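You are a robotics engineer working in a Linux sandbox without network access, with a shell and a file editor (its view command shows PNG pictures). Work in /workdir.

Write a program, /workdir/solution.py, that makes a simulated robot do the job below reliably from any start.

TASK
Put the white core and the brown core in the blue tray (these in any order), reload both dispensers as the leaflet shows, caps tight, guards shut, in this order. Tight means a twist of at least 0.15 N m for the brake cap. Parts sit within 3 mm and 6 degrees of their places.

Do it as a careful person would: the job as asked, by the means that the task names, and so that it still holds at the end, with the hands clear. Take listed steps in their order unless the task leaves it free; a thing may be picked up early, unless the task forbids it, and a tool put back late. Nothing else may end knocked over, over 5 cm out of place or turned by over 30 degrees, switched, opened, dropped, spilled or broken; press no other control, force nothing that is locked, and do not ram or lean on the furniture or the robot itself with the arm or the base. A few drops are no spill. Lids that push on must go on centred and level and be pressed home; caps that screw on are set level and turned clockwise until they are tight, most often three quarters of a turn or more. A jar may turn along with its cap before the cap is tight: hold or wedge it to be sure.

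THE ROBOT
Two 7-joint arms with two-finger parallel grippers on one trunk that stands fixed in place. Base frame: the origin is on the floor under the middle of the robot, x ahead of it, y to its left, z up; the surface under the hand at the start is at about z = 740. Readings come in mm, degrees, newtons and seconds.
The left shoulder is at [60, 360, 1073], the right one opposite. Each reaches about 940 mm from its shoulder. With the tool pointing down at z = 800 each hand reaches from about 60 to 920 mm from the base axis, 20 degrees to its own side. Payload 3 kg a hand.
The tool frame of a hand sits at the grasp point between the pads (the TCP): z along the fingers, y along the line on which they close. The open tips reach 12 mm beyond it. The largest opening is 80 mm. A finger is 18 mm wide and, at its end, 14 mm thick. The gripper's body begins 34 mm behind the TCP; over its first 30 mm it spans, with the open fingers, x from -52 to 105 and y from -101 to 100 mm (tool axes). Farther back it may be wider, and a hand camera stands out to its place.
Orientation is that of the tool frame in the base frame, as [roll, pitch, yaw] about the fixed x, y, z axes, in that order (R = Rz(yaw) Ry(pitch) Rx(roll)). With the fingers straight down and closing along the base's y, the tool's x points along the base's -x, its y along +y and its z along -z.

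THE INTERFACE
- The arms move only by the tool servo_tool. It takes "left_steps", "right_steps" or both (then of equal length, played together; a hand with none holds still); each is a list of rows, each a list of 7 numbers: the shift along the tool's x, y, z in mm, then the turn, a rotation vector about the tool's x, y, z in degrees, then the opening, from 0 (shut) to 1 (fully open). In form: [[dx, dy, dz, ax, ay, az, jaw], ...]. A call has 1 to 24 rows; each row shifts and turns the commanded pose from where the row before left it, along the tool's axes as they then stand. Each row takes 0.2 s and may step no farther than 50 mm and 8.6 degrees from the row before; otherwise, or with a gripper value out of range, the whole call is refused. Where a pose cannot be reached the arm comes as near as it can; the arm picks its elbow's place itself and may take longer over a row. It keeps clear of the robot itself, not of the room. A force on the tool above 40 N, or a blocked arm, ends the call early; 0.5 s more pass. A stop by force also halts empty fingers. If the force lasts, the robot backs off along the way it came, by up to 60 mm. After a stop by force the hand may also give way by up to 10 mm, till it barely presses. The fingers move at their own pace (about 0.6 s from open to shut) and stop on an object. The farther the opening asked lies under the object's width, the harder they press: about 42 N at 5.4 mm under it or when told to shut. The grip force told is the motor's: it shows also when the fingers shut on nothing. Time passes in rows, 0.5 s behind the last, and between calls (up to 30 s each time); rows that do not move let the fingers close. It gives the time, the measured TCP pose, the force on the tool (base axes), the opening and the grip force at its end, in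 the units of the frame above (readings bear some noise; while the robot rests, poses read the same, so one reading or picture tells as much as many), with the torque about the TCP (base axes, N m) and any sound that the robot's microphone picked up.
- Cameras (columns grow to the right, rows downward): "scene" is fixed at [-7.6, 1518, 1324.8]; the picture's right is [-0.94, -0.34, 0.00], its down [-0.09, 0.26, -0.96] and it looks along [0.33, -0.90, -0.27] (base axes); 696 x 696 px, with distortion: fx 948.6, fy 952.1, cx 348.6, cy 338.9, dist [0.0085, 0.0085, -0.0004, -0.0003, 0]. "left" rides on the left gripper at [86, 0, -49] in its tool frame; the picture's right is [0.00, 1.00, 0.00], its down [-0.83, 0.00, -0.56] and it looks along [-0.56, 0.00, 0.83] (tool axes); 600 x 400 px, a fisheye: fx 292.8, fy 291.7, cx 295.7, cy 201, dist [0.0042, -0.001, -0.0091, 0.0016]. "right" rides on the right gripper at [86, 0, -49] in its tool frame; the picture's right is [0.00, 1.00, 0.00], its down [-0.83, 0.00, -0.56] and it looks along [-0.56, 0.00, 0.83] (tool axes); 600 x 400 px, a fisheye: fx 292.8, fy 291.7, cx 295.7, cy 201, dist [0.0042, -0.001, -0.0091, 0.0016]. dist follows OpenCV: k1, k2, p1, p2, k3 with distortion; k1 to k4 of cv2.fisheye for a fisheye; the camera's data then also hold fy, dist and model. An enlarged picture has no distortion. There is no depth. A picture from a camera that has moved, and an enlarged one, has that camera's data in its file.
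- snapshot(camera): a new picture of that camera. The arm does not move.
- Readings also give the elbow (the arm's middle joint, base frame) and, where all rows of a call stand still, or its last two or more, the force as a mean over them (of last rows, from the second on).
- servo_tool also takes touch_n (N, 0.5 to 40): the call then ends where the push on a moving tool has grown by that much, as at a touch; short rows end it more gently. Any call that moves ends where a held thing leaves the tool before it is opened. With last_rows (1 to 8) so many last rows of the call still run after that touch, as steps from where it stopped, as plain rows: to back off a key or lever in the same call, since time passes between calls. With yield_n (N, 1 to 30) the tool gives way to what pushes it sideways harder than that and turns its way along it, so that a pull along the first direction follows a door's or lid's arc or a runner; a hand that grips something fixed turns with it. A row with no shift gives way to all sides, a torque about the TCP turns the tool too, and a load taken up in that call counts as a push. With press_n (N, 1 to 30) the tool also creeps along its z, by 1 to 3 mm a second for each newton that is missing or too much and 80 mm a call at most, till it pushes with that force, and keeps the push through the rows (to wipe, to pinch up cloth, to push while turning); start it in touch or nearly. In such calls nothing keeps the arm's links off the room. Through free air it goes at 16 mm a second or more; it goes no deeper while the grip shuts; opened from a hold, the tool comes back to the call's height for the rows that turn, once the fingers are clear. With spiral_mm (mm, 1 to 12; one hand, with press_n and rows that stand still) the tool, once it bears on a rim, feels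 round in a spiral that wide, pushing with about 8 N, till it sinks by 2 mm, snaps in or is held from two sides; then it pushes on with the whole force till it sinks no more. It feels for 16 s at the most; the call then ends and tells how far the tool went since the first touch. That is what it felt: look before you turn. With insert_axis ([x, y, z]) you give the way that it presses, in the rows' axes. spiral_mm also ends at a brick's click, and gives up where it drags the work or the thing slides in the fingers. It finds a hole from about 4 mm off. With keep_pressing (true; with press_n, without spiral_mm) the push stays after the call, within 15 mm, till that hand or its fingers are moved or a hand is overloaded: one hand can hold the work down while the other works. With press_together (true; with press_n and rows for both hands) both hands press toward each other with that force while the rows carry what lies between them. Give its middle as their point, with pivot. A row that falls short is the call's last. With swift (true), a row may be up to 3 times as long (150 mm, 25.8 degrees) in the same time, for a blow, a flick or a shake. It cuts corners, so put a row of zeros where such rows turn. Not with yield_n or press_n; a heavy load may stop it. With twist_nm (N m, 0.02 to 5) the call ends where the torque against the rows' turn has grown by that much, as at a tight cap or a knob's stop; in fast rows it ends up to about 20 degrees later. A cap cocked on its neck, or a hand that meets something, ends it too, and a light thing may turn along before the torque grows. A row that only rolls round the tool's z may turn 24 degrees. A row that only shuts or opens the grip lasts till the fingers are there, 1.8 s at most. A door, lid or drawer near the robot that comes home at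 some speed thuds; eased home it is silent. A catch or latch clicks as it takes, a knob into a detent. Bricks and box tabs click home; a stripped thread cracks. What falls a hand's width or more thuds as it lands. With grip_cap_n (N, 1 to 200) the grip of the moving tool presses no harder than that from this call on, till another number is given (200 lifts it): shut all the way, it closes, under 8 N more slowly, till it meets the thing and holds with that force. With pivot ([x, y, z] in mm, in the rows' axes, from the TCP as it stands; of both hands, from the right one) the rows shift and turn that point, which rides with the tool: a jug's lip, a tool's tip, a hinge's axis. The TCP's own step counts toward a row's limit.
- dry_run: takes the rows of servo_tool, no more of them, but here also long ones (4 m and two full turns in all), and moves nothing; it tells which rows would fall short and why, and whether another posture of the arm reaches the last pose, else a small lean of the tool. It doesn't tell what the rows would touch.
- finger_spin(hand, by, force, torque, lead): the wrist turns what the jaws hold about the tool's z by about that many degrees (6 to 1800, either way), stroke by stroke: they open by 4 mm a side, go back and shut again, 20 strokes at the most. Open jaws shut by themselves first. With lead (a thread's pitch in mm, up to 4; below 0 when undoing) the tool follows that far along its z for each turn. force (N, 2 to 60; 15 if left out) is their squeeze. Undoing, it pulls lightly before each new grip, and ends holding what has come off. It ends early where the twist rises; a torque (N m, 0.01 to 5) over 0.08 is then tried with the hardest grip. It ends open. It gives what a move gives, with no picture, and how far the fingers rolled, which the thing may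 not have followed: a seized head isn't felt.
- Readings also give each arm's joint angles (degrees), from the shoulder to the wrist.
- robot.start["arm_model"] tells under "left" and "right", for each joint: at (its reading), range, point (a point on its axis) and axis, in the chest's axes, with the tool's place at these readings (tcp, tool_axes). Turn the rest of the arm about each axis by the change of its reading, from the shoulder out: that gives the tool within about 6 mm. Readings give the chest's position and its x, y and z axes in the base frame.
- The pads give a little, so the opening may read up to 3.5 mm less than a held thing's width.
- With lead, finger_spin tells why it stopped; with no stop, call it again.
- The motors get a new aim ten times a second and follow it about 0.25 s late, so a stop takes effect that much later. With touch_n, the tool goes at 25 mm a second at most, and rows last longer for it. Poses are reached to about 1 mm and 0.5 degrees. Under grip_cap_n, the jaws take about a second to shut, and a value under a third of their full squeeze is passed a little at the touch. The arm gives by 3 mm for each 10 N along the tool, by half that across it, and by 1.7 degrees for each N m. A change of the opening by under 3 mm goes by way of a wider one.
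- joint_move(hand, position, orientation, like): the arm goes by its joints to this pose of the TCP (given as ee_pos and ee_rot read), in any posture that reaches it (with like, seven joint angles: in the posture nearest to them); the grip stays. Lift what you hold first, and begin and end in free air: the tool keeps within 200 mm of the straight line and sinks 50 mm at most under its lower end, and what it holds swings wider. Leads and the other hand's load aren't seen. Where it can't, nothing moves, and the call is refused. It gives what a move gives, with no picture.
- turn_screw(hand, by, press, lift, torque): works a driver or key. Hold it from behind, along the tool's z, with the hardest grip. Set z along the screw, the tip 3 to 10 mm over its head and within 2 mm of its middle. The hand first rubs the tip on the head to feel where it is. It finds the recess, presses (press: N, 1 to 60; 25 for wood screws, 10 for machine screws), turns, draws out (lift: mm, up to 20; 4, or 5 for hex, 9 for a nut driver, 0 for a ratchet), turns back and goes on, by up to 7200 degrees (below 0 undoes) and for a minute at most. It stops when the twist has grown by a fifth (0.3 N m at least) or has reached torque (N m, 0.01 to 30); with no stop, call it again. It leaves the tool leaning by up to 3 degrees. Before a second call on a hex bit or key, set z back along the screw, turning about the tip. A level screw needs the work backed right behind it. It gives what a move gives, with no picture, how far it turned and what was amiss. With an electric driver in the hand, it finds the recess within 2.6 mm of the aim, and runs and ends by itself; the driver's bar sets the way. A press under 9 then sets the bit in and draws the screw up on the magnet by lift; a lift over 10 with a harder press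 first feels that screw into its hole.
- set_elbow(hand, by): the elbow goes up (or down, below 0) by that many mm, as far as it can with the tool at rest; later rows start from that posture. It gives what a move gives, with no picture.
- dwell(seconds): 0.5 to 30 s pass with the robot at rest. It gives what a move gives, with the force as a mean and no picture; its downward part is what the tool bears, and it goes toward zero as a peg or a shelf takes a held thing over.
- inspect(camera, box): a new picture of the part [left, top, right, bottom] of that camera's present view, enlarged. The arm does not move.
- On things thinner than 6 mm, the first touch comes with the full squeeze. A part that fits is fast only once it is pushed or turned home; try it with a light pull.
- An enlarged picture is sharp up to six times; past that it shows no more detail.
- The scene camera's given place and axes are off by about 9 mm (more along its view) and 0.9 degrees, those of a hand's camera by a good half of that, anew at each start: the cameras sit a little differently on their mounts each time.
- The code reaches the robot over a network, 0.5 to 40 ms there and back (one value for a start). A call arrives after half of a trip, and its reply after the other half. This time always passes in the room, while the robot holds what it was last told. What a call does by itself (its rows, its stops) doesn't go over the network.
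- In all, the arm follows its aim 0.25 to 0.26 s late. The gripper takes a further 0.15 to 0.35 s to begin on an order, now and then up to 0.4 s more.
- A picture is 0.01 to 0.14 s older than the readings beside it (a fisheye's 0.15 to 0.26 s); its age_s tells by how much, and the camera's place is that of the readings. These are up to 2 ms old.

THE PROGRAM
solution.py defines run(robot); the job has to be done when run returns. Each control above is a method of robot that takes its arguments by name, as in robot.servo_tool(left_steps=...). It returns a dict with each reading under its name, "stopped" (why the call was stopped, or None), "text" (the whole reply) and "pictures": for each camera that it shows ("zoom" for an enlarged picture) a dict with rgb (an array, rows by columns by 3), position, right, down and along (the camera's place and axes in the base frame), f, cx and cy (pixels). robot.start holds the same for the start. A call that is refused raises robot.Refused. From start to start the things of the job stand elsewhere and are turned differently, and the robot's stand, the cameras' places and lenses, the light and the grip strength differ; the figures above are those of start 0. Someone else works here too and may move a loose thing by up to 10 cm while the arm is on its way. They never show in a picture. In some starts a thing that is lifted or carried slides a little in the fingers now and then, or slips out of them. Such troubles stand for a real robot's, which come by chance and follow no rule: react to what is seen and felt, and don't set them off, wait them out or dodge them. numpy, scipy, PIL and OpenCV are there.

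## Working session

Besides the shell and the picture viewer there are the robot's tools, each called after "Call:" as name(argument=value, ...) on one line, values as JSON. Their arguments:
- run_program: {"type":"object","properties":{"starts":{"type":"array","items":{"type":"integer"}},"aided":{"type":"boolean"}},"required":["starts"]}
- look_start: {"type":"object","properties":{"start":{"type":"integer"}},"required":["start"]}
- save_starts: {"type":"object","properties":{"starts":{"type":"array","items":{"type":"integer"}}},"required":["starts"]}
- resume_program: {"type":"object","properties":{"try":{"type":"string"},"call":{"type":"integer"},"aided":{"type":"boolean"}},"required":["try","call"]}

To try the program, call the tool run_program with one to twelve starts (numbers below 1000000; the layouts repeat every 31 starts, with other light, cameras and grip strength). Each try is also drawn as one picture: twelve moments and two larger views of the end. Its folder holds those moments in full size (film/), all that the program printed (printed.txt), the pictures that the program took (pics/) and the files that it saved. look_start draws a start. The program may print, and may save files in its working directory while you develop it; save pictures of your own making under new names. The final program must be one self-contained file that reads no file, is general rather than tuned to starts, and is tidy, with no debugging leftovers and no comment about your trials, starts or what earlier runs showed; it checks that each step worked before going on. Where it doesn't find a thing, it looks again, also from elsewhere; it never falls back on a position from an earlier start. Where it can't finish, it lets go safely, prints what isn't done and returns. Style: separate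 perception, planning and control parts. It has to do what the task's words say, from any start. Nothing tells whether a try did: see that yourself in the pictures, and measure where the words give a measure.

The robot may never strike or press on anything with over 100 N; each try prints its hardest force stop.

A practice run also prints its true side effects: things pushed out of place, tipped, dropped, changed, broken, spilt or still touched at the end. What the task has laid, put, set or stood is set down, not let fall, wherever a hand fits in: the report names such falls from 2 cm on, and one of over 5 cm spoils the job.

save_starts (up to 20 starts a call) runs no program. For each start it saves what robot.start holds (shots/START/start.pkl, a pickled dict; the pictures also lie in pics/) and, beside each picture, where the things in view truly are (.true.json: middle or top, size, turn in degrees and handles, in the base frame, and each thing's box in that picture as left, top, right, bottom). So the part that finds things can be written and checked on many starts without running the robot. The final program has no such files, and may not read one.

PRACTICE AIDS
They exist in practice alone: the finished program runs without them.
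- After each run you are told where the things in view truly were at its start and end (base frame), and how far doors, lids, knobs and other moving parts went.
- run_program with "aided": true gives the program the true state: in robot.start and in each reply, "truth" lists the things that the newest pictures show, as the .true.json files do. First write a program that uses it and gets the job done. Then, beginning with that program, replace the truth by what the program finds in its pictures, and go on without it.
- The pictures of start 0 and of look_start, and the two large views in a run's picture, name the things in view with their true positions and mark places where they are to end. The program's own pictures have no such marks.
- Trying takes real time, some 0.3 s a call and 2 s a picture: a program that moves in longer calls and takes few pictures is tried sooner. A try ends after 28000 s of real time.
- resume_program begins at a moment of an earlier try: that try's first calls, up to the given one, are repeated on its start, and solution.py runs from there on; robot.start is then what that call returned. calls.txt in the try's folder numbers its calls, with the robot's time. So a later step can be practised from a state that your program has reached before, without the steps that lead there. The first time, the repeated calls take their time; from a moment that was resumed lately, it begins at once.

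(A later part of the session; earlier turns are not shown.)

```bash
cd /workdir; cat src/j_*.py
```

```text
# ======================================================================== skills

CAP_TORQUE = 0.3  # N m; twice what counts as tight
CAP_STROKE, CAP_THREAD = 190.0, 1150.0  # degrees in one stroke and from loose to tight
GUARD_PUSHED, GUARD_SHUT = 4.0, 10.0
# Where to feel for the way in, away from the camera and across it: a picture tells the first less well.
PROBES = ((0, 0), (1.4, 0), (-1.4, 0), (0, 1.4), (0, -1.4), (2.8, 0), (-2.8, 0))


class Worker:
    """Looks, picks, places, screws and pushes with the rig, and keeps the scene up to date."""

    def __init__(self, rig):
        self.rig, self.scene = rig, None
        self.reaches = [arm.reach for arm in rig.arms]

    # ---- getting about

    def trust_reach(self):
        for reach in self.reaches:
            reach.caution = 0.0

    def go(self, arm, T):
        route = plan_route(arm.reach, Relief.around(self.scene), arm.aim, T, arm.points())
        arm.move(*route, step=45.0 if arm.load is None else 28.0)

    def park(self, arm):
        aside = pose((380, 480 * arm.reach.side, self.scene.table_z + 290), pointing_down(0))
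        if distance(arm.pose, aside) > 20:
            self.go(arm, aside)
        if arm.wound(25):
            arm.swing(aside)

    def travel(self, arm, T):
        self.park(self.rig.other(arm))
        if arm.wound(55):
            self.park(arm)
        self.go(arm, T)

    def hover(self, arm, T):
        """Go to a safe height straight over a tool pose."""
        height = safe_height(Relief.around(self.scene), T, arm.points())
        self.travel(arm, raised(T, max(height - T[2, 3], 30)))

    # ---- looking

    def snapshot(self, arm):
        if arm.load is not None:
            self.scene.move(arm.load, arm.pose @ arm.in_hand)
        return arm.snapshot()

    def look(self, arm, point, span, yaw, lean=10):
        """A list with a view of this point from `span` away, or an empty one if the arm cannot get one."""
        T = plan_look(arm.reach, Relief.around(self.scene), point, span, yaw, lean, arm.points())
        if T is None:
            return []
        self.travel(arm, T)
        return [self.snapshot(arm)]

    def overview(self, arm, spots):
        """Views from high over the arm's side of the table; spots are (x, y, yaw, lean) in the board's frame."""
        views = []
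        for x, y, yaw, lean in spots:
            R = pointing_down(yaw, lean)
            T = pose(apply(self.scene.board, (x, y, 320)) - R @ CAMERA_MOUNT[:3, 3], R)
            if arm.reach.spare(T) > 0:
                self.travel(arm, T)
                views.append(self.snapshot(arm))
        return views

    def survey(self, spots):
        return [view for arm in self.rig.arms for view in self.overview(arm, spots[arm.side])]

    def get_bearings(self):
        """Find the board, fit the cameras' mounts on it, and find the loose things."""
        for x, y in ((520, 190), (620, 170), (420, 260)):
            first = []
            for arm in self.rig.arms:
                arm.move(pose((x, y * arm.reach.side, TABLE_Z + 280), pointing_down(0)))
                first.append([arm.snapshot()])
            board = find_board(sum(first, []))
            if board is not None:
                break
        else:
            raise Lost("the board with the nests is not to be seen")
        self.scene, wide = Scene(board), []
        for arm, views in zip(self.rig.arms, first):
            side = arm.reach.side
            for yaw, lean in ((-80, 0), (-165, -5), (-45, -20), (0, 20), (60, -5)):
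                views += self.look(arm, apply(board, (30, 95 + 25 * side, 0)), 270, yaw * side, lean)
            wide.append(self.overview(arm, OVERVIEWS[0][arm.side]))
        fit, mounts = calibrate(first, board)
        if fit.share < ENOUGH:
            raise Lost("the cameras do not agree on the board")
        self.scene.board = fit.pose
        for arm, mount, views in zip(self.rig.arms, mounts, wide):
            arm.mount = mount
            for view in views:
                view.pose = view.tool @ mount
        views = sum(first + wide, [])
        update_scene(self.scene, views, self.scene.things)
        if missing := [thing for thing in self.scene.things if thing.pose is None]:
            update_scene(self.scene, views + self.survey(OVERVIEWS[1]), missing)

    def nearer_arm(self, point):
        holding = [arm for arm in self.rig.arms if arm.load is not None]
        return min(holding or self.rig.arms, key=lambda arm: gap_xy(arm.reach.shoulder, point))

    def search(self, thing):
        """Find a thing that is not known: about where it was last, then all over the table."""
        if thing.pose is None and thing.last_pose is not None:
            point = np.array([*thing.middle(thing.last_pose)[:2], self.scene.table_z + 20])
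            arm = self.nearer_arm(point)
            if arm.load is None:
                arm.opening = FULL_OPENING
            middle = arm.reach.middle_yaw(pose(point, pointing_down(0)))
            views = sum((self.look(arm, point, 290, middle + turn) for turn in (-100, 0, 100)), [])
            if views:
                update_scene(self.scene, views, [thing])
        for spots in OVERVIEWS:
            if thing.pose is None:
                update_scene(self.scene, self.survey(spots), [thing])
        if thing.pose is None:
            raise Lost(f"{thing} is nowhere to be seen")

    def find_strays(self):
        """Find what has been lost from sight, so that nothing is moved or set down blindly."""
        for thing in self.scene.things:
            if thing.last_pose is not None:
                self.search(thing)

    def check(self, arm, thing):
        """Look at a thing that has just been handled, and at what carries it."""
        both = [t for t in (thing, thing.base) if t is not None]
        point = np.mean([t.middle() for t in both], axis=0)
        views = self.look(arm, point, 210, tool_yaw(arm.aim)) or [self.snapshot(arm)]
        update_scene(self.scene, views, both, settling=[thing])

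    # ---- picking

    def reach_for(self, thing, plan):
        """Bring the open fingers round a thing after a last look from above; returns the arm and its grip's pose."""
        arm = self.rig.arm_of(plan.reach)
        before = {t: t.pose for t in self.scene.things if t.pose is not None}
        arm.opening = plan.opening
        self.hover(arm, plan.way_in[0])
        update_scene(self.scene, [self.snapshot(arm)], [thing])
        if thing.pose is None or any(gap_xy(t.middle(), t.middle(was)) > 8 for t, was in before.items()):
            raise Trouble("things are not where they were")
        motion = thing.motion_since(before[thing])
        if np.linalg.norm(rotvec(motion[:3, :3])) > 10:
            raise Trouble("it has turned")
        way_in = [motion @ T for T in plan.way_in]
        arm.settle(raised(way_in[0], arm.aim[2, 3] - way_in[0][2, 3] - 3))
        if arm.feel(*way_in) and arm.pose[2, 3] > way_in[-1][2, 3] + 3:
            raise Trouble("the fingers met something on the way down")
        return arm, motion @ plan.pose

    def pick(self, thing, plan):
        """Take a thing and lift it; returns the arm that holds it."""
        try:
            arm, T = self.reach_for(thing, plan)
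            arm.take(thing, T, plan.grip)
        except Trouble:
            thing.pose = None  # calls for a new look
            raise
        arm.lift(45)
        return arm

    def plan_taking(self, thing, goal, *gone):
        """A grip that gets a thing to its goal, or else to a place from which another grip can."""
        relief = Relief.around(self.scene, thing, *gone)
        if thing.lies():
            return plan_pick_lying(self.reaches, relief, thing) or plan_pick_awkward(self.reaches, relief, thing)
        return (plan_pick(self.reaches, relief, thing, goal)
                or plan_pick(self.reaches, relief, thing, self.waiting_place(thing)))

    def make_room(self, thing, goal):
        """Move a neighbour away that keeps the hands from a thing, alone or with a second one."""
        around = [apply(pose(thing.middle()), disc(110, 0, 0))]
        neighbours = movable_neighbours(self.scene, thing)
        for others in [*combinations(neighbours, 1), *combinations(neighbours, 2)]:
            if self.plan_taking(thing, goal, *others):
                place = self.waiting_place(others[0], around)
                if self.plan_taking(others[0], place):
                    return self.carry(others[0], place)
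        thing.pose = None  # calls for a new look
        raise Trouble("no hand can get at it")

    def hand_over(self, giver):
        """Pass a roller that was taken lying, end on, to the other hand; returns that arm."""
        roller = giver.load
        taker = self.rig.other(giver)
        show, take = plan_handover(self.scene, giver.reach, giver.in_hand)
        self.travel(giver, raised(show, 3))
        giver.settle(show)
        taker.fingers(GRIPS["roller"].opening + 6)
        taker.swing(take @ pose((0, 0, -110)))
        taker.move(take @ pose((0, 0, -35)), step=20.0)
        try:
            if taker.feel(take) and distance(taker.pose, take) > 4:
                raise Trouble("the hands did not meet")
            held = giver.pose @ giver.in_hand
            self.scene.move(roller, held @ END_OVER_END if held[:3, 2] @ take[:3, 2] > 0 else held)
            taker.take(roller, take, giver.grip)
        except Trouble:
            taker.move(take @ pose((0, 0, -110)), step=20.0)
            raise
        giver.release()
        roller.held = True
        giver.move(giver.aim @ pose((0, 0, -90)), step=15.0)
        return taker

    # ---- placing

    def waiting_place(self, thing, keep_free=()):
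        """Somewhere for a thing to stand meanwhile, clear of the nests and of these solids."""
        nests = [solid for colour in NEST_Y for solid in nest_solids(self.scene, colour)]
        places = free_places(self.scene, Relief.around(self.scene, thing), self.reaches, thing, [*nests, *keep_free])
        return Goal("a free place", None, places, 0.0, 10.0)

    def sight(self, arm, goal, T):
        """Before the tool goes to pose T: see how the load sits in the fingers and where its goal is."""
        thing, target = arm.load, apply(T @ arm.in_hand, UP * goal.entry)
        for turn in (0, 90, -90):
            views = self.look(arm, target, 160, tool_yaw(T) + turn, tool_lean(T)) or [self.snapshot(arm)]
            fit = fit_in_hand(self.scene, thing, views[0])
            if fit.share > (SURE_OF_ROLLER if thing.kind == "roller" else ENOUGH):
                break
        else:
            raise Trouble("it hangs askew in the fingers")
        arm.in_hand = inv(views[0].tool) @ fit.pose
        self.scene.move(thing, fit.pose)
        update_scene(self.scene, views, [goal.base])
        if goal.base is not None:
            self.search(goal.base)
            if goal.base.goal is not None and not goal.base.done:
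                raise Trouble(f"{goal.base} has left its nest")

    def set_down(self, arm, goal):
        """Seat the arm's load at a goal and let go; False if the arm cannot get it there."""
        def placing():
            return plan_placing(arm.reach, Relief.around(self.scene), thing, goal, inv(arm.in_hand))

        thing = arm.load
        for _ in range(3):
            if (plan := placing()) is None:
                return False
            self.sight(arm, goal, plan.pose)
            if (plan := placing()) is None:
                return False
            self.hover(arm, plan.pose)
            if not arm.feel(raised(plan.pose, goal.entry + 8)) and self.lower(arm, plan, goal):
                self.scene.move(thing, plan.pose @ arm.in_hand)
                thing.base = goal.base
                arm.release()
                arm.lift(40)
                self.check(arm, thing)
                return True
        raise Trouble(f"it does not go into {goal.name}")

    def lower(self, arm, plan, goal):
        """Lower the load until it is borne, or as near to that as the fingers have room; True if it went in.

        A load that is more than half way in is not drawn out again, since that could lift what it sits on.
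        """
        def short():
            return arm.pose[2, 3] - plan.pose[2, 3] - plan.above

        across, depth = unit(plan.pose[:3, 1] * [1, 1, 0]), goal.entry - plan.above
        for away, aside in PROBES if goal.snug else PROBES[:1]:
            T = shifted(plan.pose, away * np.cross(across, UP) + aside * across)
            end = raised(T, plan.above or -9)
            arm.settle(raised(T, goal.entry + 5))
            touched = arm.feel(end, step=4.0)
            for force in (7.0, 11.0):
                if 2.5 < short() < depth - 5:
                    arm.feel(end, force=force)
            if short() < max(3, min(depth / 2, depth - 5)) and (touched or plan.above):
                return True
            arm.move(raised(T, goal.entry + 7), step=10.0)
            if not touched:
                break
        return False

    def carry(self, thing, goal):
        """Take a thing to a goal, or do what brings that nearer."""
        plan = self.plan_taking(thing, goal)
        if plan is None:
            return self.make_room(thing, goal)
        arm = self.pick(thing, plan)
        if plan.grip in AWKWARD_GRIPS.values():
            return self.empty_hands()
        if thing.lies():
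            arm = self.hand_over(arm)
        if not (self.set_down(arm, goal) or self.set_down(arm, self.waiting_place(thing))):
            raise Trouble("there is no place for it")

    def put_aside(self, arm):
        """Lower the load onto a free place until it is borne: upright if the grip allows, else as it hangs."""
        thing, held = arm.load, arm.pose @ arm.in_hand
        under = np.array([*thing.middle(held)[:2], np.vstack(thing.solids(held))[:, 2].min() - 5])
        placing = partial(plan_placing, arm.reach, Relief.around(self.scene), thing, self.waiting_place(thing))
        if plan := placing(inv(arm.in_hand)) or placing(shifted(arm.pose, -under)):
            self.hover(arm, raised(plan.pose, 20))
        arm.feel(raised(arm.aim, self.scene.table_z - arm.aim[2, 3]))
        arm.lift(1.5)  # in case it is the fingertips that touch

    def empty_hands(self, dropped=False):
        """Let go of what is still held, which then has to be found anew."""
        for arm in self.rig.arms:
            if (thing := arm.load) is not None:
                if not dropped:
                    with suppress(Trouble):
                        self.put_aside(arm)
                self.scene.move(thing, arm.pose @ arm.in_hand)
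                arm.release()
                thing.pose, thing.fell = None, dropped

    def stand_clear(self):
        self.empty_hands()
        for arm in self.rig.arms:
            self.park(arm)

    # ---- caps and guards

    def tighten(self, cap):
        """Screw a cap on; True once it is tight."""
        plan = plan_twist(self.reaches, Relief.around(self.scene, cap), cap)
        if plan is None:
            raise Trouble("no hand can turn it")
        arm, T = self.reach_for(cap, plan)
        tight = any(self.stroke(arm, cap, T) for _ in range(10))
        if tight:
            self.scene.move(cap, cap.base.pose @ flat(0, 0, CAP_DOWN))
            arm.settle(plan_centring(arm.reach, cap.base, T))
            arm.pinch(plan.grip, LIGHT_SQUEEZE)
            arm.fingers(plan.opening)
        arm.lift(40)
        return tight

    def stroke(self, arm, cap, T):
        """One stroke of the wrist about the tool pose T; True if the cap is tight after it.

        The grip is light, so that it slips before it can wrench the dispenser out of its nest.
        """
        first, last = (T @ pose(R=rot("z", angle)) for angle in (-CAP_STROKE / 2, CAP_STROKE / 2))
        arm.move(pose(T[:3, 3], arm.aim[:3, :3]), first)
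        arm.pinch(GRIPS["cap"], LIGHT_SQUEEZE)
        try:
            resists = arm.twist(last)
            if resists and cap.turned < CAP_THREAD / 2:
                arm.twist(first)  # too early: it may be cocked, and turning it back lets it drop level
            cap.turned += arm.reach.unwound_yaw(first) - arm.reach.unwound_yaw(arm.pose)
            return cap.turned > (CAP_THREAD / 2 if resists else CAP_THREAD + CAP_STROKE) and arm.wrench(CAP_TORQUE)
        finally:
            arm.fingers(GRIPS["cap"].opening)
            arm.aim = arm.pose

    def look_at_guard(self, dispenser):
        """True if a new picture shows the guard shut."""
        arm = self.nearer_arm(dispenser.middle())
        yaw = tool_yaw(arm.aim)
        for turn in (0, 180, 90, -90):  # from some sides the guard mirrors the board and hardly shows its colour
            views = self.look(arm, apply(dispenser.pose, (55, -45, 30)), 250, yaw + turn) or [self.snapshot(arm)]
            update_scene(self.scene, views, [dispenser])
            self.search(dispenser)
            if (angle := guard_angle(dispenser, views)) is not None:
                dispenser.guard = angle
                return angle <= GUARD_SHUT
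        return False

    def push_guard(self, dispenser):
        """Ease a guard shut, or part of the way if one push cannot do it."""
        for stroke in (180, 25, 10):
            until = max(dispenser.guard - stroke, GUARD_PUSHED)
            if plan := plan_guard_push(self.reaches, self.scene, dispenser, until):
                break
        else:
            raise Trouble("no hand can get behind the guard")
        arm = self.rig.arm_of(plan.reach)
        arm.opening = 0.0
        self.hover(arm, plan.poses[0])
        if arm.feel(plan.poses[0]):
            raise Trouble("the fingers met something on the way down")
        arm.feel(*plan.poses[1:], force=6.0, rests=False)
        reached = int(np.argmin([distance(T, arm.pose) for T in plan.poses]))
        dispenser.guard = min(dispenser.guard, plan.angles[reached])
        arm.move(plan.poses[max(reached - 6, 0)], step=5.0)


# ======================================================================== the job

ROLL_FOR = {"teal": "red", "orange": "yellow"}
GOES = 12  # at one step


class Placing:
    """A step that brings one of some like things to a goal."""

    def __init__(self, name, choice, goal):
        self.name, self.choice, self.goal, self.thing = name, choice, goal, None

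    def done(self):
        return self.thing is not None and self.thing.done

    def work(self, worker):
        if self.goal.base is not None:
            worker.search(self.goal.base)
        if self.thing is None:
            seat = self.goal.seats_now()[0]
            self.thing = min((t for t in self.choice if t.goal is None),
                             key=lambda t: np.inf if t.pose is None else distance(t.pose, seat))
            self.thing.goal = self.goal
        worker.search(self.thing)
        if self.done():
            return
        in_the_way = in_nest(worker.scene, self.thing) if self.thing.kind == "dispenser" else []
        if in_the_way:
            worker.carry(in_the_way[0], worker.waiting_place(in_the_way[0]))
        else:
            worker.carry(self.thing, self.goal)


class Tightening:
    def __init__(self, name, placing):
        self.name, self.placing, self.tight = name, placing, False

    def done(self):
        return self.tight

    def work(self, worker):
        self.tight = worker.tighten(self.placing.thing)


class Shutting:
    def __init__(self, name, dispenser):
        self.name, self.dispenser, self.shut = name, dispenser, False

    def done(self):
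        return self.shut

    def work(self, worker):
        self.shut = worker.look_at_guard(self.dispenser)
        if not self.shut and self.dispenser.done:
            worker.push_guard(self.dispenser)


def job_steps(scene):
    """The cores, then the leaflet's steps in their order."""
    def mounting(what, choice, dispenser, place, seat, top, slide=0):
        goal = Goal(f"its place on the {place}", dispenser, [flat(*seat)], top - seat[2], 5, snug=True, slide=slide)
        return Placing(f"{what} onto {dispenser}", choice, goal)

    tray = Goal("the tray", scene.tray, [flat(x, 0, TRAY_FLOOR) for x in (-48, 48)], TRAY_HEIGHT - TRAY_FLOOR, 12,
                slide=8)
    steps = [Placing(f"{core} into the tray", [core], tray) for core in scene.cores]
    for d in scene.dispensers:
        nest = Goal("its nest", None, [scene.nest(d.colour)], 9, 5, snug=True)
        steps.append(Placing(f"{d} into its nest", [d], nest))
    for d in scene.dispensers:
        steps.append(mounting("a roller", scene.rollers, d, "pin", (*PIN, SEAT_Z), PIN_TOP, slide=16))
    for d in scene.dispensers:
        rolls = [roll for roll in scene.rolls if roll.colour == ROLL_FOR[d.colour]]
        steps.append(mounting(rolls[0], rolls, d, "hub", (0, 0, SEAT_Z), HUB_TOP))
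    for d in scene.dispensers:
        steps.append(mounting("a cap", scene.caps, d, "stud", (0, 0, CAP_SEAT), STUD_TOP))
        steps.append(Tightening(f"the cap of {d} tight", steps[-1]))
    return steps + [Shutting(f"the guard of {d} shut", d) for d in scene.dispensers]


def work_through(worker, steps):
    """Always work on the first step that is not done, so that one that has come undone is mended."""
    goes, last, trouble = Counter(), None, None
    while True:
        try:
            worker.empty_hands(isinstance(trouble, Dropped))
            trouble = None
            worker.find_strays()
            step = next((s for s in steps if not s.done()), None)
            if step is None:
                return
            if step is not last:
                print(f"Working on: {step.name}")
                worker.trust_reach()
            last = step
            goes[step] += 1
            step.work(worker)
        except Trouble as met:
            print(f"Trouble: {met}")
            trouble = met
            goes[Trouble] += 1
        if goes[last] > GOES or goes[Trouble] > 4 * GOES:
            raise Lost("too many tries came to nothing")


def run(robot):
    worker, steps = Worker(Rig(robot)), []
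    try:
        worker.get_bearings()
        steps = job_steps(worker.scene)
        work_through(worker, steps)
        print("All done.")
    except (Trouble, Lost) as trouble:
        print(f"Stopped: {trouble}. Not done:", "; ".join(s.name for s in steps if not s.done()) or "the whole job")
    if worker.scene is not None:
        with suppress(Trouble):
            worker.stand_clear()
```

```bash
cd /workdir; cat src/f_*.py
```

```text
# ======================================================================== perception: finding things

ENOUGH, SURE, CLEAR = 0.45, 0.55, 0.8  # shares of a thing's edges that are seen where a fit draws them
SURE_OF_ROLLER = 0.7  # more, since shadows and the robot's own dark parts can look like one


class Scene:
    """What is known of the table: the board's pose and the loose things."""

    def __init__(self, board):
        self.board = board
        self.dispensers = [Thing(colour, "dispenser") for colour in NEST_Y]
        self.cores = [Thing(colour, "core") for colour in ("white", "brown")]
        self.rolls = [Thing(colour, "roll") for colour in ("red", "yellow")]
        self.caps = [Thing("grey", "cap") for _ in NEST_Y]
        self.rollers = [Thing("black", "roller") for _ in NEST_Y]
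        self.tray = Thing("blue", "tray")
        self.things = self.dispensers + [self.tray] + self.rolls + self.cores + self.caps + self.rollers

    @property
    def table_z(self):
        return self.board[2, 3] - BOARD_THICKNESS

    def nest(self, colour):
        return self.board @ flat(0, NEST_Y[colour], 0)

    def fixed(self, solids):
        return [apply(self.board, solid) for solid in solids]

    def over(self, block, points, inset=0.0):
        """Which points lie over a block of the bench."""
        local = apply(inv(self.board), points)[..., :2]
        return np.all((local > block.min(0)[:2] + inset) & (local < block.max(0)[:2] - inset), axis=-1)

    def ground(self, points):
        """The height of the table, the board or the rack under these points."""
        rise = np.select([self.over(block, points) for block in (BOARD_SLAB, RACK)],
                         [BOARD_THICKNESS, np.ptp(RACK[:, 2])])
        return self.table_z + rise

    def others(self, thing):
        return [t for t in self.things if t is not thing and t.pose is not None]

    def riders(self, thing):
        return [t for t in self.others(thing) if t.base is thing]

    def move(self, thing, T):
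        """Note a thing's pose; what it carries goes with it."""
        for rider in self.riders(thing):
            self.move(rider, T @ inv(thing.last_pose) @ rider.pose)
        thing.pose = thing.last_pose = T

    def covers(self, thing, T):
        """What may hide a thing at this pose."""
        near = [t for t in self.others(thing) if gap_xy(t.middle(), T[:3, 3]) < t.radius + thing.radius + 80 or t.held]
        return Covers([solid for t in near for solid in t.solids()] + thing.guard_solids(T))


def dark_spots(rgb, size):
    """How much darker than its surroundings each cell is, from 0 to 1."""
    grey = rgb.mean(-1)
    return 1 - grey / (cv2.morphologyEx(grey, cv2.MORPH_CLOSE, np.ones((size, size), np.uint8)) + 5)


def match(evidence, grid, inside, outside, yaws):
    """Slide a pattern of points over a map: per cell the best mean inside less mean outside, and its yaw."""
    half = int(np.linalg.norm(np.vstack([inside, outside])[:, :2], axis=1).max() / grid.step) + 2
    small = Grid((-half * grid.step,) * 2, (half * grid.step,) * 2, grid.step)
    best, best_yaw = np.full(grid.shape, -np.inf), np.zeros(grid.shape)
    for yaw in yaws:
        kernel = np.zeros((2 * half + 1,) * 2, np.float32)
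        for points, weight in ((inside, 1.0), (outside, -1.0)):
            np.add.at(kernel, small.cells(apply(flat(0, 0, 0, yaw), points)), weight / len(points))
        score = cv2.filter2D(evidence.astype(np.float32), -1, kernel, borderType=cv2.BORDER_CONSTANT)
        best_yaw[score > best] = yaw
        best = np.maximum(best, score)
    return best, best_yaw


def peaks(score, yaws, grid, z, count, apart):
    """The best few separate places in a score map, as (score, pose)."""
    score, found = score.astype(np.float32), []
    for _ in range(count):
        row, column = np.unravel_index(np.argmax(score), score.shape)
        found.append((float(score[row, column]), flat(*grid.place(row, column, z), yaws[row, column])))
        cv2.circle(score, (int(column), int(row)), int(apart / grid.step), -1.0, -1)
    return found


def find_board(views):
    """The board's rough pose from the dark stops of its nests, or None."""
    grid, z = Grid((350, -450), (1000, 450), 2.0), TABLE_Z + BOARD_THICKNESS
    stops = np.array([stop.mean(0) for stop in BOARD_STOPS])
    around = np.vstack([ring(17, 0, 8, centre=stop) for stop in stops])
    plane, fits = grid.points(z + 4), []
    for view in views:
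        evidence = cv2.GaussianBlur(dark_spots(view.sample(view.project(plane)), 13) * view.shows(plane), (0, 0), 1.0)
        for _, guess in peaks(*match(evidence, grid, stops, around, np.arange(-30, 30.1, 1.5)), grid, z, 3, 20):
            fits.append(fit_pose([view], board_edges, guess, (8, 8, 4, 0, 0, 3), (5, 3, 3)))
    best = max(fits, key=lambda fit: fit.count)
    return best.pose if best.count > 100 and best.share > 0.4 else None


def calibrate(views_by_hand, board):
    """Fit the board's pose and each camera's place on its hand together: (fit, camera mounts)."""
    slot = {id(view): 4 + 6 * i for i, views in enumerate(views_by_hand) for view in views}

    def mount(x, i):
        return CAMERA_MOUNT @ pose(x[i:i + 3], from_rotvec(x[i + 3:i + 6]))

    def place(x):
        return flat(board[0, 3] + x[0], board[1, 3] + x[1], TABLE_Z + BOARD_THICKNESS + x[2], yaw_of(board) + x[3])

    views = sum(views_by_hand, [])
    fit = fit_edges(views, board_edges, place, [10, 10, 0.3, 3] + [5, 5, 12, 0.7, 0.7, 0.7] * len(views_by_hand),
                    (12, 9, 6, 4, 3, 3), lambda x, view: view.tool @ mount(x, slot[id(view)]))
    fit.pose = place(fit.x)
    return fit, [mount(fit.x, 4 + 6 * i) for i in range(len(views_by_hand))]


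def best_views(views, thing, T, count=3):
    """The views that show a thing at this pose nearest and most fully."""
    middle = thing.middle(T)
    around = ring(0.8 * thing.radius, middle[2], 12, centre=middle)
    worth = [view.shows(around).mean() ** 2 / view.pixel_size(middle) for view in views]
    return [views[i] for i in np.argsort(worth)[::-1][:count] if worth[i] > 0] or views[:1]


def colour_share(views, thing, T, covers):
    points = apply(T, PATTERNS[thing.kind][0].inside)
    shown = np.vstack([view.sample(view.project(points)[None])[0][covers.leave(view, points)] for view in views])
    return float(likeness(shown[None], thing.colour, sheen=True).mean()) if len(shown) else 0.0


def bed(scene, thing, T):
    """A grid about a thing at pose T, and the heights on it of what the thing could rest on."""
    grid = Grid(thing.middle(T) - 130, thing.middle(T) + 130, 1.5)
    loose = [solid for t in scene.others(thing) if not t.held for solid in t.solids()]
    heights = grid.heights(loose + scene.fixed(BOARD_STOPS + RACK_PINS + LEAFLET))
    return grid, np.maximum(heights, scene.ground(grid.points(0)))


def borne(scene, thing, T):
    """Whether a thing at this pose would be in a seat, or else neither float nor sink into anything."""
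    if thing.goal and any(distance(T, seat) < 6 for seat in thing.goal.seats_now()):
        return True
    grid, heights = bed(scene, thing, T)
    skin = apply(T, skin_points(SOLIDS[thing.kind]))
    least, most = ((spread(heights, np.ones((5, 5)))[grid.cells(skin)] - skin[:, 2]).max()
                   for spread in (cv2.erode, cv2.dilate))
    return least < 3.5 and most > -5


def fit_thing(scene, thing, views, guess, slack, reaches, frame=None):
    """Fit a thing's pose; the fit's share is cut where little is seen or the colour is not the thing's."""
    covers = scene.covers(thing, guess)
    model = partial(covers.trim, partial(part_edges, thing))
    fit = fit_pose(views, model, guess, slack, reaches, pose(thing.middle(guess)) if frame is None else frame)
    fit.share *= ramp(fit.count, 0, 30) * ramp(colour_share(views, thing, fit.pose, covers), 0.15, 0.35)
    if thing.kind == "roller":
        fit.pose = fit.pose @ END_OVER_END if tilt_of(fit.pose) > 90 else fit.pose
        fit.share *= 1.0 if thing.held or borne(scene, thing, fit.pose) else 0.6
    return fit


def best_of(fits):
    """The first clear one of these fits, or else the best."""
    best = Fit(None, -1.0, 0)
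    for fit in fits:
        best = max(best, fit, key=lambda f: f.share)
        if best.share > CLEAR:
            break
    return best


def fit_resting(scene, thing, views, guess):
    """Fit a thing that keeps its height and its tilt."""
    lying = thing.lies(guess)
    rise = 3 if lying and len(views) > 1 else 0  # a roller may lie on a dispenser's thin plate
    slack = (8, 8, rise, 0, 0, 0 if thing.round and not lying else 0.7 if thing.done else 10)
    starts = [(0, (5, 3, 3)), (0, (12, 7, 4, 3))] + lying * [(-5, (5, 3, 3)), (5, (5, 3, 3))]
    return best_of(fit_thing(scene, thing, views, shifted(guess, along * guess[:3, 2] * [1, 1, 0]), slack, reaches)
                   for along, reaches in starts)


def plainer(plain, askew):
    """Of two fits, the one that lets a thing lie askew only if it is clearly better and truly differs."""
    a, b = plain.pose, askew.pose
    differs = angle_between(a[:3, 2], b[:3, 2]) > 3 or abs(a[2, 3] - b[2, 3]) > 3
    return askew if differs and askew.share > plain.share + 0.12 else plain


def lowest_pose(scene, thing, T):
    """How a thing would come to rest, on whatever stands there, with its middle over where it is at pose T."""
    middle = thing.middle(T)
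    grid, heights = bed(scene, thing, T)
    skin = np.vstack([skin_points(SOLIDS[thing.kind]), PATTERNS[thing.kind][0].inside * [1, 1, 0]])
    options = []
    for tilt, way in product(range(0, 53, 4), range(0, 360, 15)):
        tilted = pose(middle, from_rotvec(tilt * heading(way))) @ shifted(T, -middle)
        points = apply(tilted, skin)
        options.append(raised(tilted, (heights[grid.cells(points)] - points[:, 2]).max()))
    return min(options, key=lambda P: thing.middle(P)[2])


def fit_settled(scene, thing, views, guess):
    """Fit a thing that should rest as guessed but may have come to lie askew or on top of something."""
    def starts():
        if resting.share > 0.1:
            yield resting.pose
        for T in (guess, resting.pose) if not thing.done else ():
            lowest = lowest_pose(scene, thing, T)
            if thing.middle(lowest)[2] > thing.middle(T)[2] + 2:
                yield lowest

    resting = fit_resting(scene, thing, views, guess)
    if resting.share > CLEAR or (thing.kind == "roller" and not thing.lies(guess)):
        return resting
    askew = best_of(fit_thing(scene, thing, views, start, (8, 8, 5, 6, 6, 6), reaches)
                    for start in starts() for reaches in ((5, 4, 3), (12, 8, 6, 4, 3)))
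    if askew.pose is None or (thing.done and thing.middle(askew.pose)[2] < thing.middle(guess)[2] - 1.5):
        return resting
    return plainer(resting, askew)


def fit_in_hand(scene, thing, view):
    """Fit a thing between the pads, where it can have slid down and, less often, aside or round."""
    reaches = [round(mm / view.pixel_size(view.tool[:3, 3])) + 2 for mm in (4, 2.5, 1.2, 0.6, 0.4)]
    tool, axis = view.tool, thing.pose[:3, 2]
    pads = pose(tool[:3, 3], turn_between(tool[:3, 2], axis * np.sign(axis @ tool[:3, 2])) @ tool[:3, :3])

    def fit(slides, swings, aside, swing_slack):
        slack = (aside, 0.3, 4, 0, swing_slack, 0 if thing.round else 0.7)
        starts = [pads @ pose(slide, rot("y", swing)) @ inv(pads) for slide in slides for swing in swings]
        return best_of(fit_thing(scene, thing, [view], T @ thing.pose, slack, reaches, pads) for T in starts)

    if thing.kind == "roller":  # too small for one picture to tell its distance or its tilt
        return fit([(0, 0, slide) for slide in (0, 6, 12, -6)], (0,), 0, 0)
    best = fit([(0, 0, 0)], (0,), 1, 0)
    if best.share < CLEAR:
        slid = fit(((0, 0, 6), (0, 0, 12), (6, 0, 0), (-6, 0, 0), (0, 0, -6)), (0,), 1, 0)
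        best = slid if slid.share > best.share + 0.15 else best
    return best if best.share > CLEAR else plainer(best, fit(((0, 0, 0), (0, 0, 6)), (0, 12, -12), 3.5, 5))


def guard_angle(dispenser, views):
    """How far a dispenser's guard stands open, or None if the views do not show it."""
    face = np.vstack([np.c_[GUARD_FACE[1:], np.full(len(GUARD_FACE) - 1, z)] for z in (25, 35, 45)])
    maps = [likeness(view.smooth, "purple").astype(np.float32) for view in views]

    def purple(angle):
        points = apply(dispenser.pose @ guard_frame(angle), face)
        return np.mean([view.sample(view.project(points)[None], m)[0] * view.shows(points)
                        for view, m in zip(views, maps)])

    rough = max(np.arange(0.0, 111), key=purple)
    if purple(rough) < 0.08:
        return None
    fit = fit_pose(views, guard_edges, dispenser.pose @ guard_frame(rough), (0, 0, 0, 0, 0, 4), (8, 5, 3))
    return rough + (fit.x[0] if fit.count > 20 else 0.0)


def colour_map(scene, thing, views, grid, height, known):
    """Where the pictures show a thing's colour at this height over the ground, outside of some known things."""
    points = grid.points(0)
    points[..., 2] = scene.ground(points) + height
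    solids = [solid for t in known for solid in t.solids()] + scene.fixed(BOARD_STOPS)
    total, weights = np.zeros(grid.shape), np.zeros(grid.shape)
    for view in views:
        pixels, sight = view.project(points), view.eye - points
        steepness = 2 if thing.kind == "roller" else 8
        weight = unit(sight)[..., 2] ** steepness * (300 / np.linalg.norm(sight, axis=-1)) ** 2
        weight *= view.overlooks(points) & (view.sample(pixels, view.mask(solids)) == 0)
        total += weight * view.sample(pixels, likeness(view.smooth, thing.colour).astype(np.float32))
        weights += weight
    return total / (weights + 0.02) * ~scene.over(LEAFLET[0], points)


def guesses(scene, thing, views):
    """Rough poses at which a thing may be: in its usual seats, on the bare table, or on top of something."""
    if thing.kind == "core":
        yield from (raised(d.pose, SEAT_Z) for d in scene.dispensers if d.pose is not None)
    yield from thing.goal.places(scene, thing) if thing.goal else ()
    corners = apply(scene.board, TABLE_TOP)
    grid = Grid(corners.min(0) - 60, corners.max(0) + 60, 2.0)
    on_table = scene.over(TABLE_TOP, grid.points(0))
    twins = [t for t in scene.others(thing) if t.colour == thing.colour]
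    searches = [scene.others(thing)] + [twins] * (thing.last_pose is not None)
    for known, pattern in product(searches, PATTERNS[thing.kind]):
        evidence = colour_map(scene, thing, views, grid, np.median(pattern.inside[:, 2]), known)
        score, yaws = match(evidence, grid, pattern.inside, pattern.outside, pattern.yaws)
        best = peaks(score * on_table, yaws, grid, 0, 8 if thing.kind == "roller" else 5, 0.6 * thing.radius + 10)
        yield from (raised(T, scene.ground(T[:3, 3])) @ pattern.resting
                    for value, T in best if value > max(0.06, best[0][0] / 2.5))


def find_thing(scene, thing, views):
    """A thing's pose anywhere on the table in these views, or None."""
    def credible(fit):
        middle = thing.middle(fit.pose)
        return fit.count > 130 and scene.over(TABLE_TOP, middle) and any(view.overlooks(middle) for view in views)

    fitter = fit_settled if len(views) > 1 else fit_resting
    best = best_of(filter(credible, (fitter(scene, thing, best_views(views, thing, guess, 4), guess)
                                     for guess in guesses(scene, thing, views))))
    return best.pose if best.share > (SURE_OF_ROLLER if thing.kind == "roller" else SURE) else None


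def in_plain_view(views, thing):
    middle = thing.middle()
    around = ring(thing.radius, middle[2], 12, centre=middle)
    return any(view.shows(around).all() and view.overlooks(middle) for view in views)


def update_scene(scene, views, wanted=(), settling=()):
    """Check the things that these views show, and follow those that have moved.

    A wanted thing that the views do not bear out loses its pose; any other keeps it.
    """
    strayed = []
    for thing in scene.things:
        if thing.held or thing.pose is None:
            continue
        if thing in wanted or (thing.base is None and in_plain_view(views, thing)):
            fitter = fit_settled if thing in settling else fit_resting
            fit = fitter(scene, thing, best_views(views, thing, thing.pose), thing.pose)
            if fit.share < ENOUGH:
                strayed += [thing] * (thing in wanted or not thing.done or len(views) > 1)
            elif thing in wanted or (fit.share > CLEAR and gap_xy(thing.middle(fit.pose), thing.middle()) > 3):
                scene.move(thing, fit.pose)
    for thing in strayed:
        thing.pose = None
    for thing in scene.things:
        if thing.pose is None and not thing.held and (thing in strayed or thing in wanted):
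            found = find_thing(scene, thing, views)
            if found is not None:
                scene.move(thing, found)
                thing.base = thing.goal.base if thing.done else None
            elif thing not in wanted:
                thing.pose = thing.last_pose
    for dispenser in scene.dispensers:
        if dispenser.pose is not None and not dispenser.held and in_plain_view(views, dispenser):
            angle = guard_angle(dispenser, best_views(views, dispenser, dispenser.pose))
            dispenser.guard = dispenser.guard if angle is None else angle
```

```bash
cd /workdir; cat src/h_*.py
```

```text
# ======================================================================== planning: grips, places, pushes

LEANS = (0, 10, -10, 20, -20, 25, -25, 30, -30, 35, 40)


class Grip:
    """How a kind of part is pinched: where in its frame, with what opening, and how wide it is there.

    Where room is short, the fingers may take it higher up, or come down aside and draw it to their middle.
    """

    def __init__(self, point, opening, width, higher=(0,), aside=(0,)):
        self.point, self.opening, self.width = np.array(point, float), opening, width
        self.higher, self.aside = higher, aside


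GRIPS = {"core": Grip((0, 40.2, 28), 16, 4.7, higher=(0, 4, 8)),
         "roll": Grip((0, 49, 28), 34, 22),
         "roller": Grip((0, 0, 29), 27, 16, higher=(0, 4, 9)),
         "cap": Grip((0, 0, 17.5), 40, 29.5, aside=(0, 10, -10, 20, -20)),
         "dispenser": Grip((0, 0, 40), 24, 13.5)}
# For a lying roller in a tight spot, by its angle to the pads: by its ends, or askew so that the pinch turns it.
AWKWARD_GRIPS = {turn: Grip((0, 0, ROLLER_HEIGHT / 2), min(27 + abs(turn) / 2, 46), 35 if turn == 90 else 16)
                 for turn in (90, 0, 15, -15, 30, -30)}
RUN_IN = 28.0  # how far the fingers come in along a leaning thing's axis


def tip_depth(lean):
    """How far under the TCP the fingertips reach."""
    return TIP * np.cos(np.radians(lean)) + 9 * abs(np.sin(np.radians(lean)))


def holds(thing):
    """The ways to hold an upright thing, as (cost, tool pose in its frame)."""
    grip = GRIPS[thing.kind]
    for yaw, lean, higher in product((0,) if thing.kind in ("roller", "cap") else (180, 0), LEANS, grip.higher):
        cost = (lean / 12) ** 2 + higher / 2
        if thing.kind == "dispenser":
            # The camera has the best view from over the nose, but must not dip onto it.
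            cost += 12 if yaw == 0 else np.inf if lean < -10 else 0
        yield cost, pose(grip.point + UP * (higher + tip_depth(lean) - TIP), pointing_down(yaw, lean))


def cheapest(plans):
    """The plan that costs least, or None if none can be carried out."""
    return min((plan for plan in plans if plan and plan.cost < np.inf), key=lambda plan: plan.cost, default=None)


def pose_cost(reach, relief, T, opening, least_spare=0.0):
    spare = min(reach.spare(T), reach.spare(raised(T, TRAVEL_HEIGHT)))
    if spare < least_spare:
        return np.inf
    return relief.crowding(apply(T, hand_points(opening))) + (max(0.0, 40 - spare) / 20) ** 2


def tool_poses(thing, places, hold):
    """The tool poses for a thing that is held in this way at one of these places."""
    turns = [flat(0, 0, 0, yaw) @ hold for yaw in (range(0, 360, 6) if thing.round else (0,))]
    return [place @ turn for place, turn in product(places, turns)]


def plan_placing(reach, relief, thing, goal, hold):
    """The tool's pose with a held thing in its seat, and how far above that the fingers must stay."""
    opening = GRIPS[thing.kind].opening
    return cheapest(Plan(cost=pose_cost(reach, relief, raised(T, above), opening) + above, pose=T, above=above)
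                    for T in tool_poses(thing, goal.places(relief.scene, thing), hold) if reach.spare(T) > -5
                    for above in range(0, goal.slide + 1, 4))


def pick_at(reach, relief, thing, T, cost, aside=0, grip=None):
    """The plan to take a thing with the tool at pose T."""
    grip = grip or GRIPS[thing.kind]
    opening, last = grip.opening + 2 * abs(aside), T @ pose((0, aside, 0))
    way_in = [last] if thing.lies() or tilt_of(thing.pose) < 3 else [shifted(last, RUN_IN * thing.pose[:3, 2]), last]
    cost += max(pose_cost(reach, relief, corner, opening) for corner in way_in) + abs(aside) / 2
    return Plan(cost=cost, reach=reach, pose=T, way_in=way_in, opening=opening, grip=grip)


def plan_pick(reaches, relief, thing, goal):
    """How to take an upright thing so that the same grip sets it down at a goal."""
    best = None
    for (cost, hold), reach in product(sorted(holds(thing), key=lambda h: h[0]), reaches):
        if best and best.cost <= cost:
            break
        taking = cheapest(pick_at(reach, relief, thing, T, cost, aside) for T in tool_poses(thing, [thing.pose], hold)
                          if reach.spare(T) > 0 for aside in GRIPS[thing.kind].aside)
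        placing = taking and cheapest([best, taking]) is taking and plan_placing(reach, relief, thing, goal, hold)
        if placing:
            taking.cost += placing.cost
            best = cheapest([best, taking])
    return best


def low_pick(reach, relief, roller, T, cost, grip):
    """The plan to take a lying roller with the tool as near to pose T as what is under the fingertips allows."""
    hand = apply(T, hand_points(grip.opening))
    rise = max(0.0, relief.lift_needed(hand, relief.maps[min(MARGINS)]) + 1.2)
    if rise > tip_depth(tool_lean(T)) - 6:
        return None
    return pick_at(reach, relief, roller, raised(T, rise), cost + rise, grip=grip)


def plan_pick_lying(reaches, relief, roller):
    """How to take a lying roller by one end, with the other end left free."""
    plans = []
    for reach, sign, offset, extra in product(reaches, (1, -1), (13, 10, 7, 4, 0), (0, 10, -10, 20)):
        free_end = sign * roller.pose[:3, 2]
        R = pointing_down(bearing(free_end), angle_between(free_end, UP) - 90 + extra)
        T = pose(roller.middle() - offset * free_end - 3 * R[:, 2], R)
        plans.append(low_pick(reach, relief, roller, T, 13 - offset + abs(extra) / 2, GRIPS["roller"]))
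    return cheapest(plans)


def plan_pick_awkward(reaches, relief, roller):
    """How to take a lying roller in any way that gets it out of where it is."""
    plans = []
    for (turn, grip), sign, offset, lean in product(AWKWARD_GRIPS.items(), (1, -1), (0, 5, -5, 10, -10), LEANS):
        axis = sign * roller.pose[:3, 2]
        R, along = pointing_down(bearing(axis) - turn, lean), axis
        if turn == 90:
            R = turn_between(R[:, 1], axis) @ R
            along = 0.7 * R[:, 0]
        T = pose(roller.middle() + offset * along - 3 * R[:, 2], R)
        cost = abs(offset) / 3 + (lean / 12) ** 2 + abs(turn) % 90 / 5
        plans += [low_pick(reach, relief, roller, T, cost, grip) for reach in reaches if reach.spare(T) > 0]
    return cheapest(plans)


def plan_handover(scene, giver, roller_in_hand):
    """Tool poses of the hand that shows a roller's free end and of the hand that takes it there, end on."""
    show = pose((min(500.0, scene.board[0, 3] - 60), 0, scene.table_z + 130), pointing_down(-90 * giver.side, -45))
    roller = show @ roller_in_hand
    free_end = roller[:3, 2] * np.sign(roller[:3, 2] @ -show[:3, 0])
    R = pointing_down(90 * giver.side, -45)
    centre = apply(roller, UP * ROLLER_HEIGHT / 2)
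    past_pads = max(24 - (centre - show[:3, 3]) @ free_end, GRIPS["roller"].point[2] - ROLLER_HEIGHT / 2)
    return show, pose(centre + past_pads * free_end, turn_between(R[:, 2], -free_end) @ R)


class Goal:
    """Where a thing is to go: its seats in the frame of a base thing (or of the robot, with no base).

    entry is the height over the seat at which it first meets something, play how far off it may sit,
    and slide how far it can slide home by itself.
    """

    def __init__(self, name, base, seats, entry, play, snug=False, slide=0):
        self.name, self.base, self.seats = name, base, seats
        self.entry, self.play, self.snug, self.slide = entry, play, snug, slide

    def seats_now(self):
        if self.base is None:
            return self.seats
        return [] if self.base.pose is None else [self.base.pose @ seat for seat in self.seats]

    def places(self, scene, thing):
        """The seats that no other such thing has taken."""
        taken = [t.pose[:3, 3] for t in scene.others(thing) if t.kind == thing.kind and t.done]
        return [T for T in self.seats_now() if all(gap_xy(T[:3, 3], p) > thing.radius for p in taken)]

    def met(self, thing):
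        """Whether a thing sits here; one that only fell into a loose seat still has to be set down in it."""
        P = thing.pose
        if P is None or thing.held or (thing.fell and not self.snug) or tilt_of(P) > (6 if thing.round else 3):
            return False
        return any(gap_xy(T[:3, 3], P[:3, 3]) <= self.play and abs(T[2, 3] - P[2, 3]) < 5.5
                   and (thing.round or abs(wrap(yaw_of(T) - yaw_of(P))) < 3) for T in self.seats_now())


def plan_twist(reaches, relief, cap):
    """How to take a cap from straight above, with the wrist in the middle of its roll."""
    knob = pose(apply(cap.pose, GRIPS["cap"].point + 1.5 * UP), pointing_down(0))
    return cheapest(pick_at(reach, relief, cap, pose(knob[:3, 3], pointing_down(reach.middle_yaw(knob))), 0)
                    for reach in reaches)


def plan_centring(reach, dispenser, T):
    """The tool's pose, at the height of T, at which a pinch on the cap draws a dispenser to the middle of its nest."""
    nest = dispenser.goal.seats[0]
    return max((pose((*nest[:2, 3], T[2, 3]), pointing_down(yaw_of(nest) + turn)) for turn in (90, -90)),
               key=lambda across: -abs(wrap(tool_yaw(across) - reach.middle_yaw(across))))


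def nest_solids(scene, colour):
    """What a dispenser covers in its nest, however far its guard swings open."""
    guards = [apply(guard_frame(angle), solid) for angle in range(40, 96, 5) for solid in GUARD]
    return [apply(scene.nest(colour), solid) for solid in SOLIDS["dispenser"] + guards]


def in_nest(scene, dispenser):
    """Loose things that stand where a dispenser is to go, or so near that it would keep the hand from them."""
    rim = skin_points(nest_solids(scene, dispenser.colour))[:, :2]
    return [t for t in scene.others(dispenser) if t.round and not t.done and t.base is not dispenser
            and np.linalg.norm(rim - t.middle()[:2], axis=1).min() < t.radius + (90 if t.lies() else 10)]


def movable_neighbours(scene, thing):
    """The things near to one that may be moved: loose ones, nearest first, then dispensers with no roll on them."""
    def movable(t):
        return all(r.kind == "roller" for r in scene.riders(t)) if t.kind == "dispenser" else not t.done

    gaps = {t: gap_xy(t.middle(), thing.middle()) - t.radius - thing.radius for t in scene.others(thing)}
    near = [t for t in gaps if gaps[t] < 100 and t.kind in GRIPS and t is not thing.base and movable(t)]
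    return sorted(near, key=lambda t: (t.done, gaps[t]))


def free_places(scene, relief, reaches, thing, keep_free, count=5):
    """Level places with room for a thing; first those that both arms reach, near to where it was."""
    taken = (relief.tops > 0) | (cv2.morphologyEx(relief.ground, cv2.MORPH_GRADIENT, np.ones((3, 3))) > 0)
    table = np.zeros(relief.grid.shape, np.uint8)
    relief.grid.fill(table, apply(scene.board, TABLE_TOP), 1)
    for solid in [*keep_free, apply(scene.board, RACK)]:
        relief.grid.fill(table, solid, 0)
    room = cv2.distanceTransform(table * ~taken, cv2.DIST_L2, 5)
    outline, centre = skin_points(thing.solids(np.eye(4))), thing.middle(np.eye(4)) * [1, 1, 0]
    options = []
    for row, column in np.argwhere(room[::8, ::8] > min(thing.radius, 65)) * 8:
        foot = relief.grid.place(row, column, float(relief.ground[row, column]))
        stretch = max(gap_xy(foot, reach.shoulder) for reach in reaches)
        for yaw in (0,) if thing.round else (0, 45, -45, 90, -90):
            place = flat(*foot, yaw) @ pose(-centre)
            spare = room[relief.grid.cells(apply(place, outline))].min()
            if spare > 4:
                options.append((max(stretch, 760) + 0.1 * distance(place, thing.last_pose) - 2 * min(spare, 35), place))
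    places = []
    for _, place in sorted(options, key=lambda option: option[0]):
        if len(places) < count and all(gap_xy(place[:3, 3], p[:3, 3]) > 25 for p in places):
            places.append(place)
    return places


def guard_stroke(dispenser, R, along, depth, angles):
    """Tool poses with axes R at which the shut fingertips just touch a guard's outer face.

    They do so `along` from its hinge and reach `depth` under its top.
    """
    stroke = []
    for angle in angles:
        guard = dispenser.pose @ guard_frame(angle)
        hand = hand_points(0.0) @ R.T @ guard[:3, :3]
        z = GUARD_TOP - depth - hand[:, 2].min()
        tips = hand[hand[:, 2] + z < GUARD_TOP + 1]
        face = np.interp(along - tips[:, 1], -GUARD_FACE[:, 1], GUARD_FACE[:, 0])
        stroke.append(pose(apply(guard, ((face - tips[:, 0]).max(), -along, z)), R))
    return stroke


def plan_guard_push(reaches, scene, dispenser, until):
    """The tool's poses for a push that starts behind a guard and swings it to this angle."""
    others = [solid for t in scene.others(dispenser) for solid in t.solids()]
    relief = Relief(scene, others + [apply(dispenser.pose, solid) for solid in SOLIDS["dispenser"]])
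    ways = [Plan(cost=(lean / 12) ** 2 + abs(along - 70) / 20 + (13 - depth) / 2 + (14 - behind) / 2,
                 first=dispenser.guard + np.degrees(behind / along),
                 stroke=partial(guard_stroke, dispenser, pointing_down(yaw, lean), along, depth))
            for yaw, lean, along, depth, behind
            in product(range(0, 360, 15), (0, 10, -10, 20, -20, 28, 35, 42), (60, 85, 112, 120), (13, 7), (14, 6))]
    best = None
    for way in sorted(ways, key=lambda plan: plan.cost):
        if best and best.cost <= way.cost:
            break
        samples = way.stroke(np.linspace(way.first, max(until, 15), 5))
        best = cheapest([best] + [Plan(cost=way.cost + max(pose_cost(reach, relief, T, 0.0, -4) for T in samples),
                                       reach=reach, way=way) for reach in reaches])
    if best:
        best.angles = [*np.arange(best.way.first, max(until, 26), -3.0), *np.arange(25, until - 1, -1)]
        best.poses = best.way.stroke(best.angles)
    return best
```

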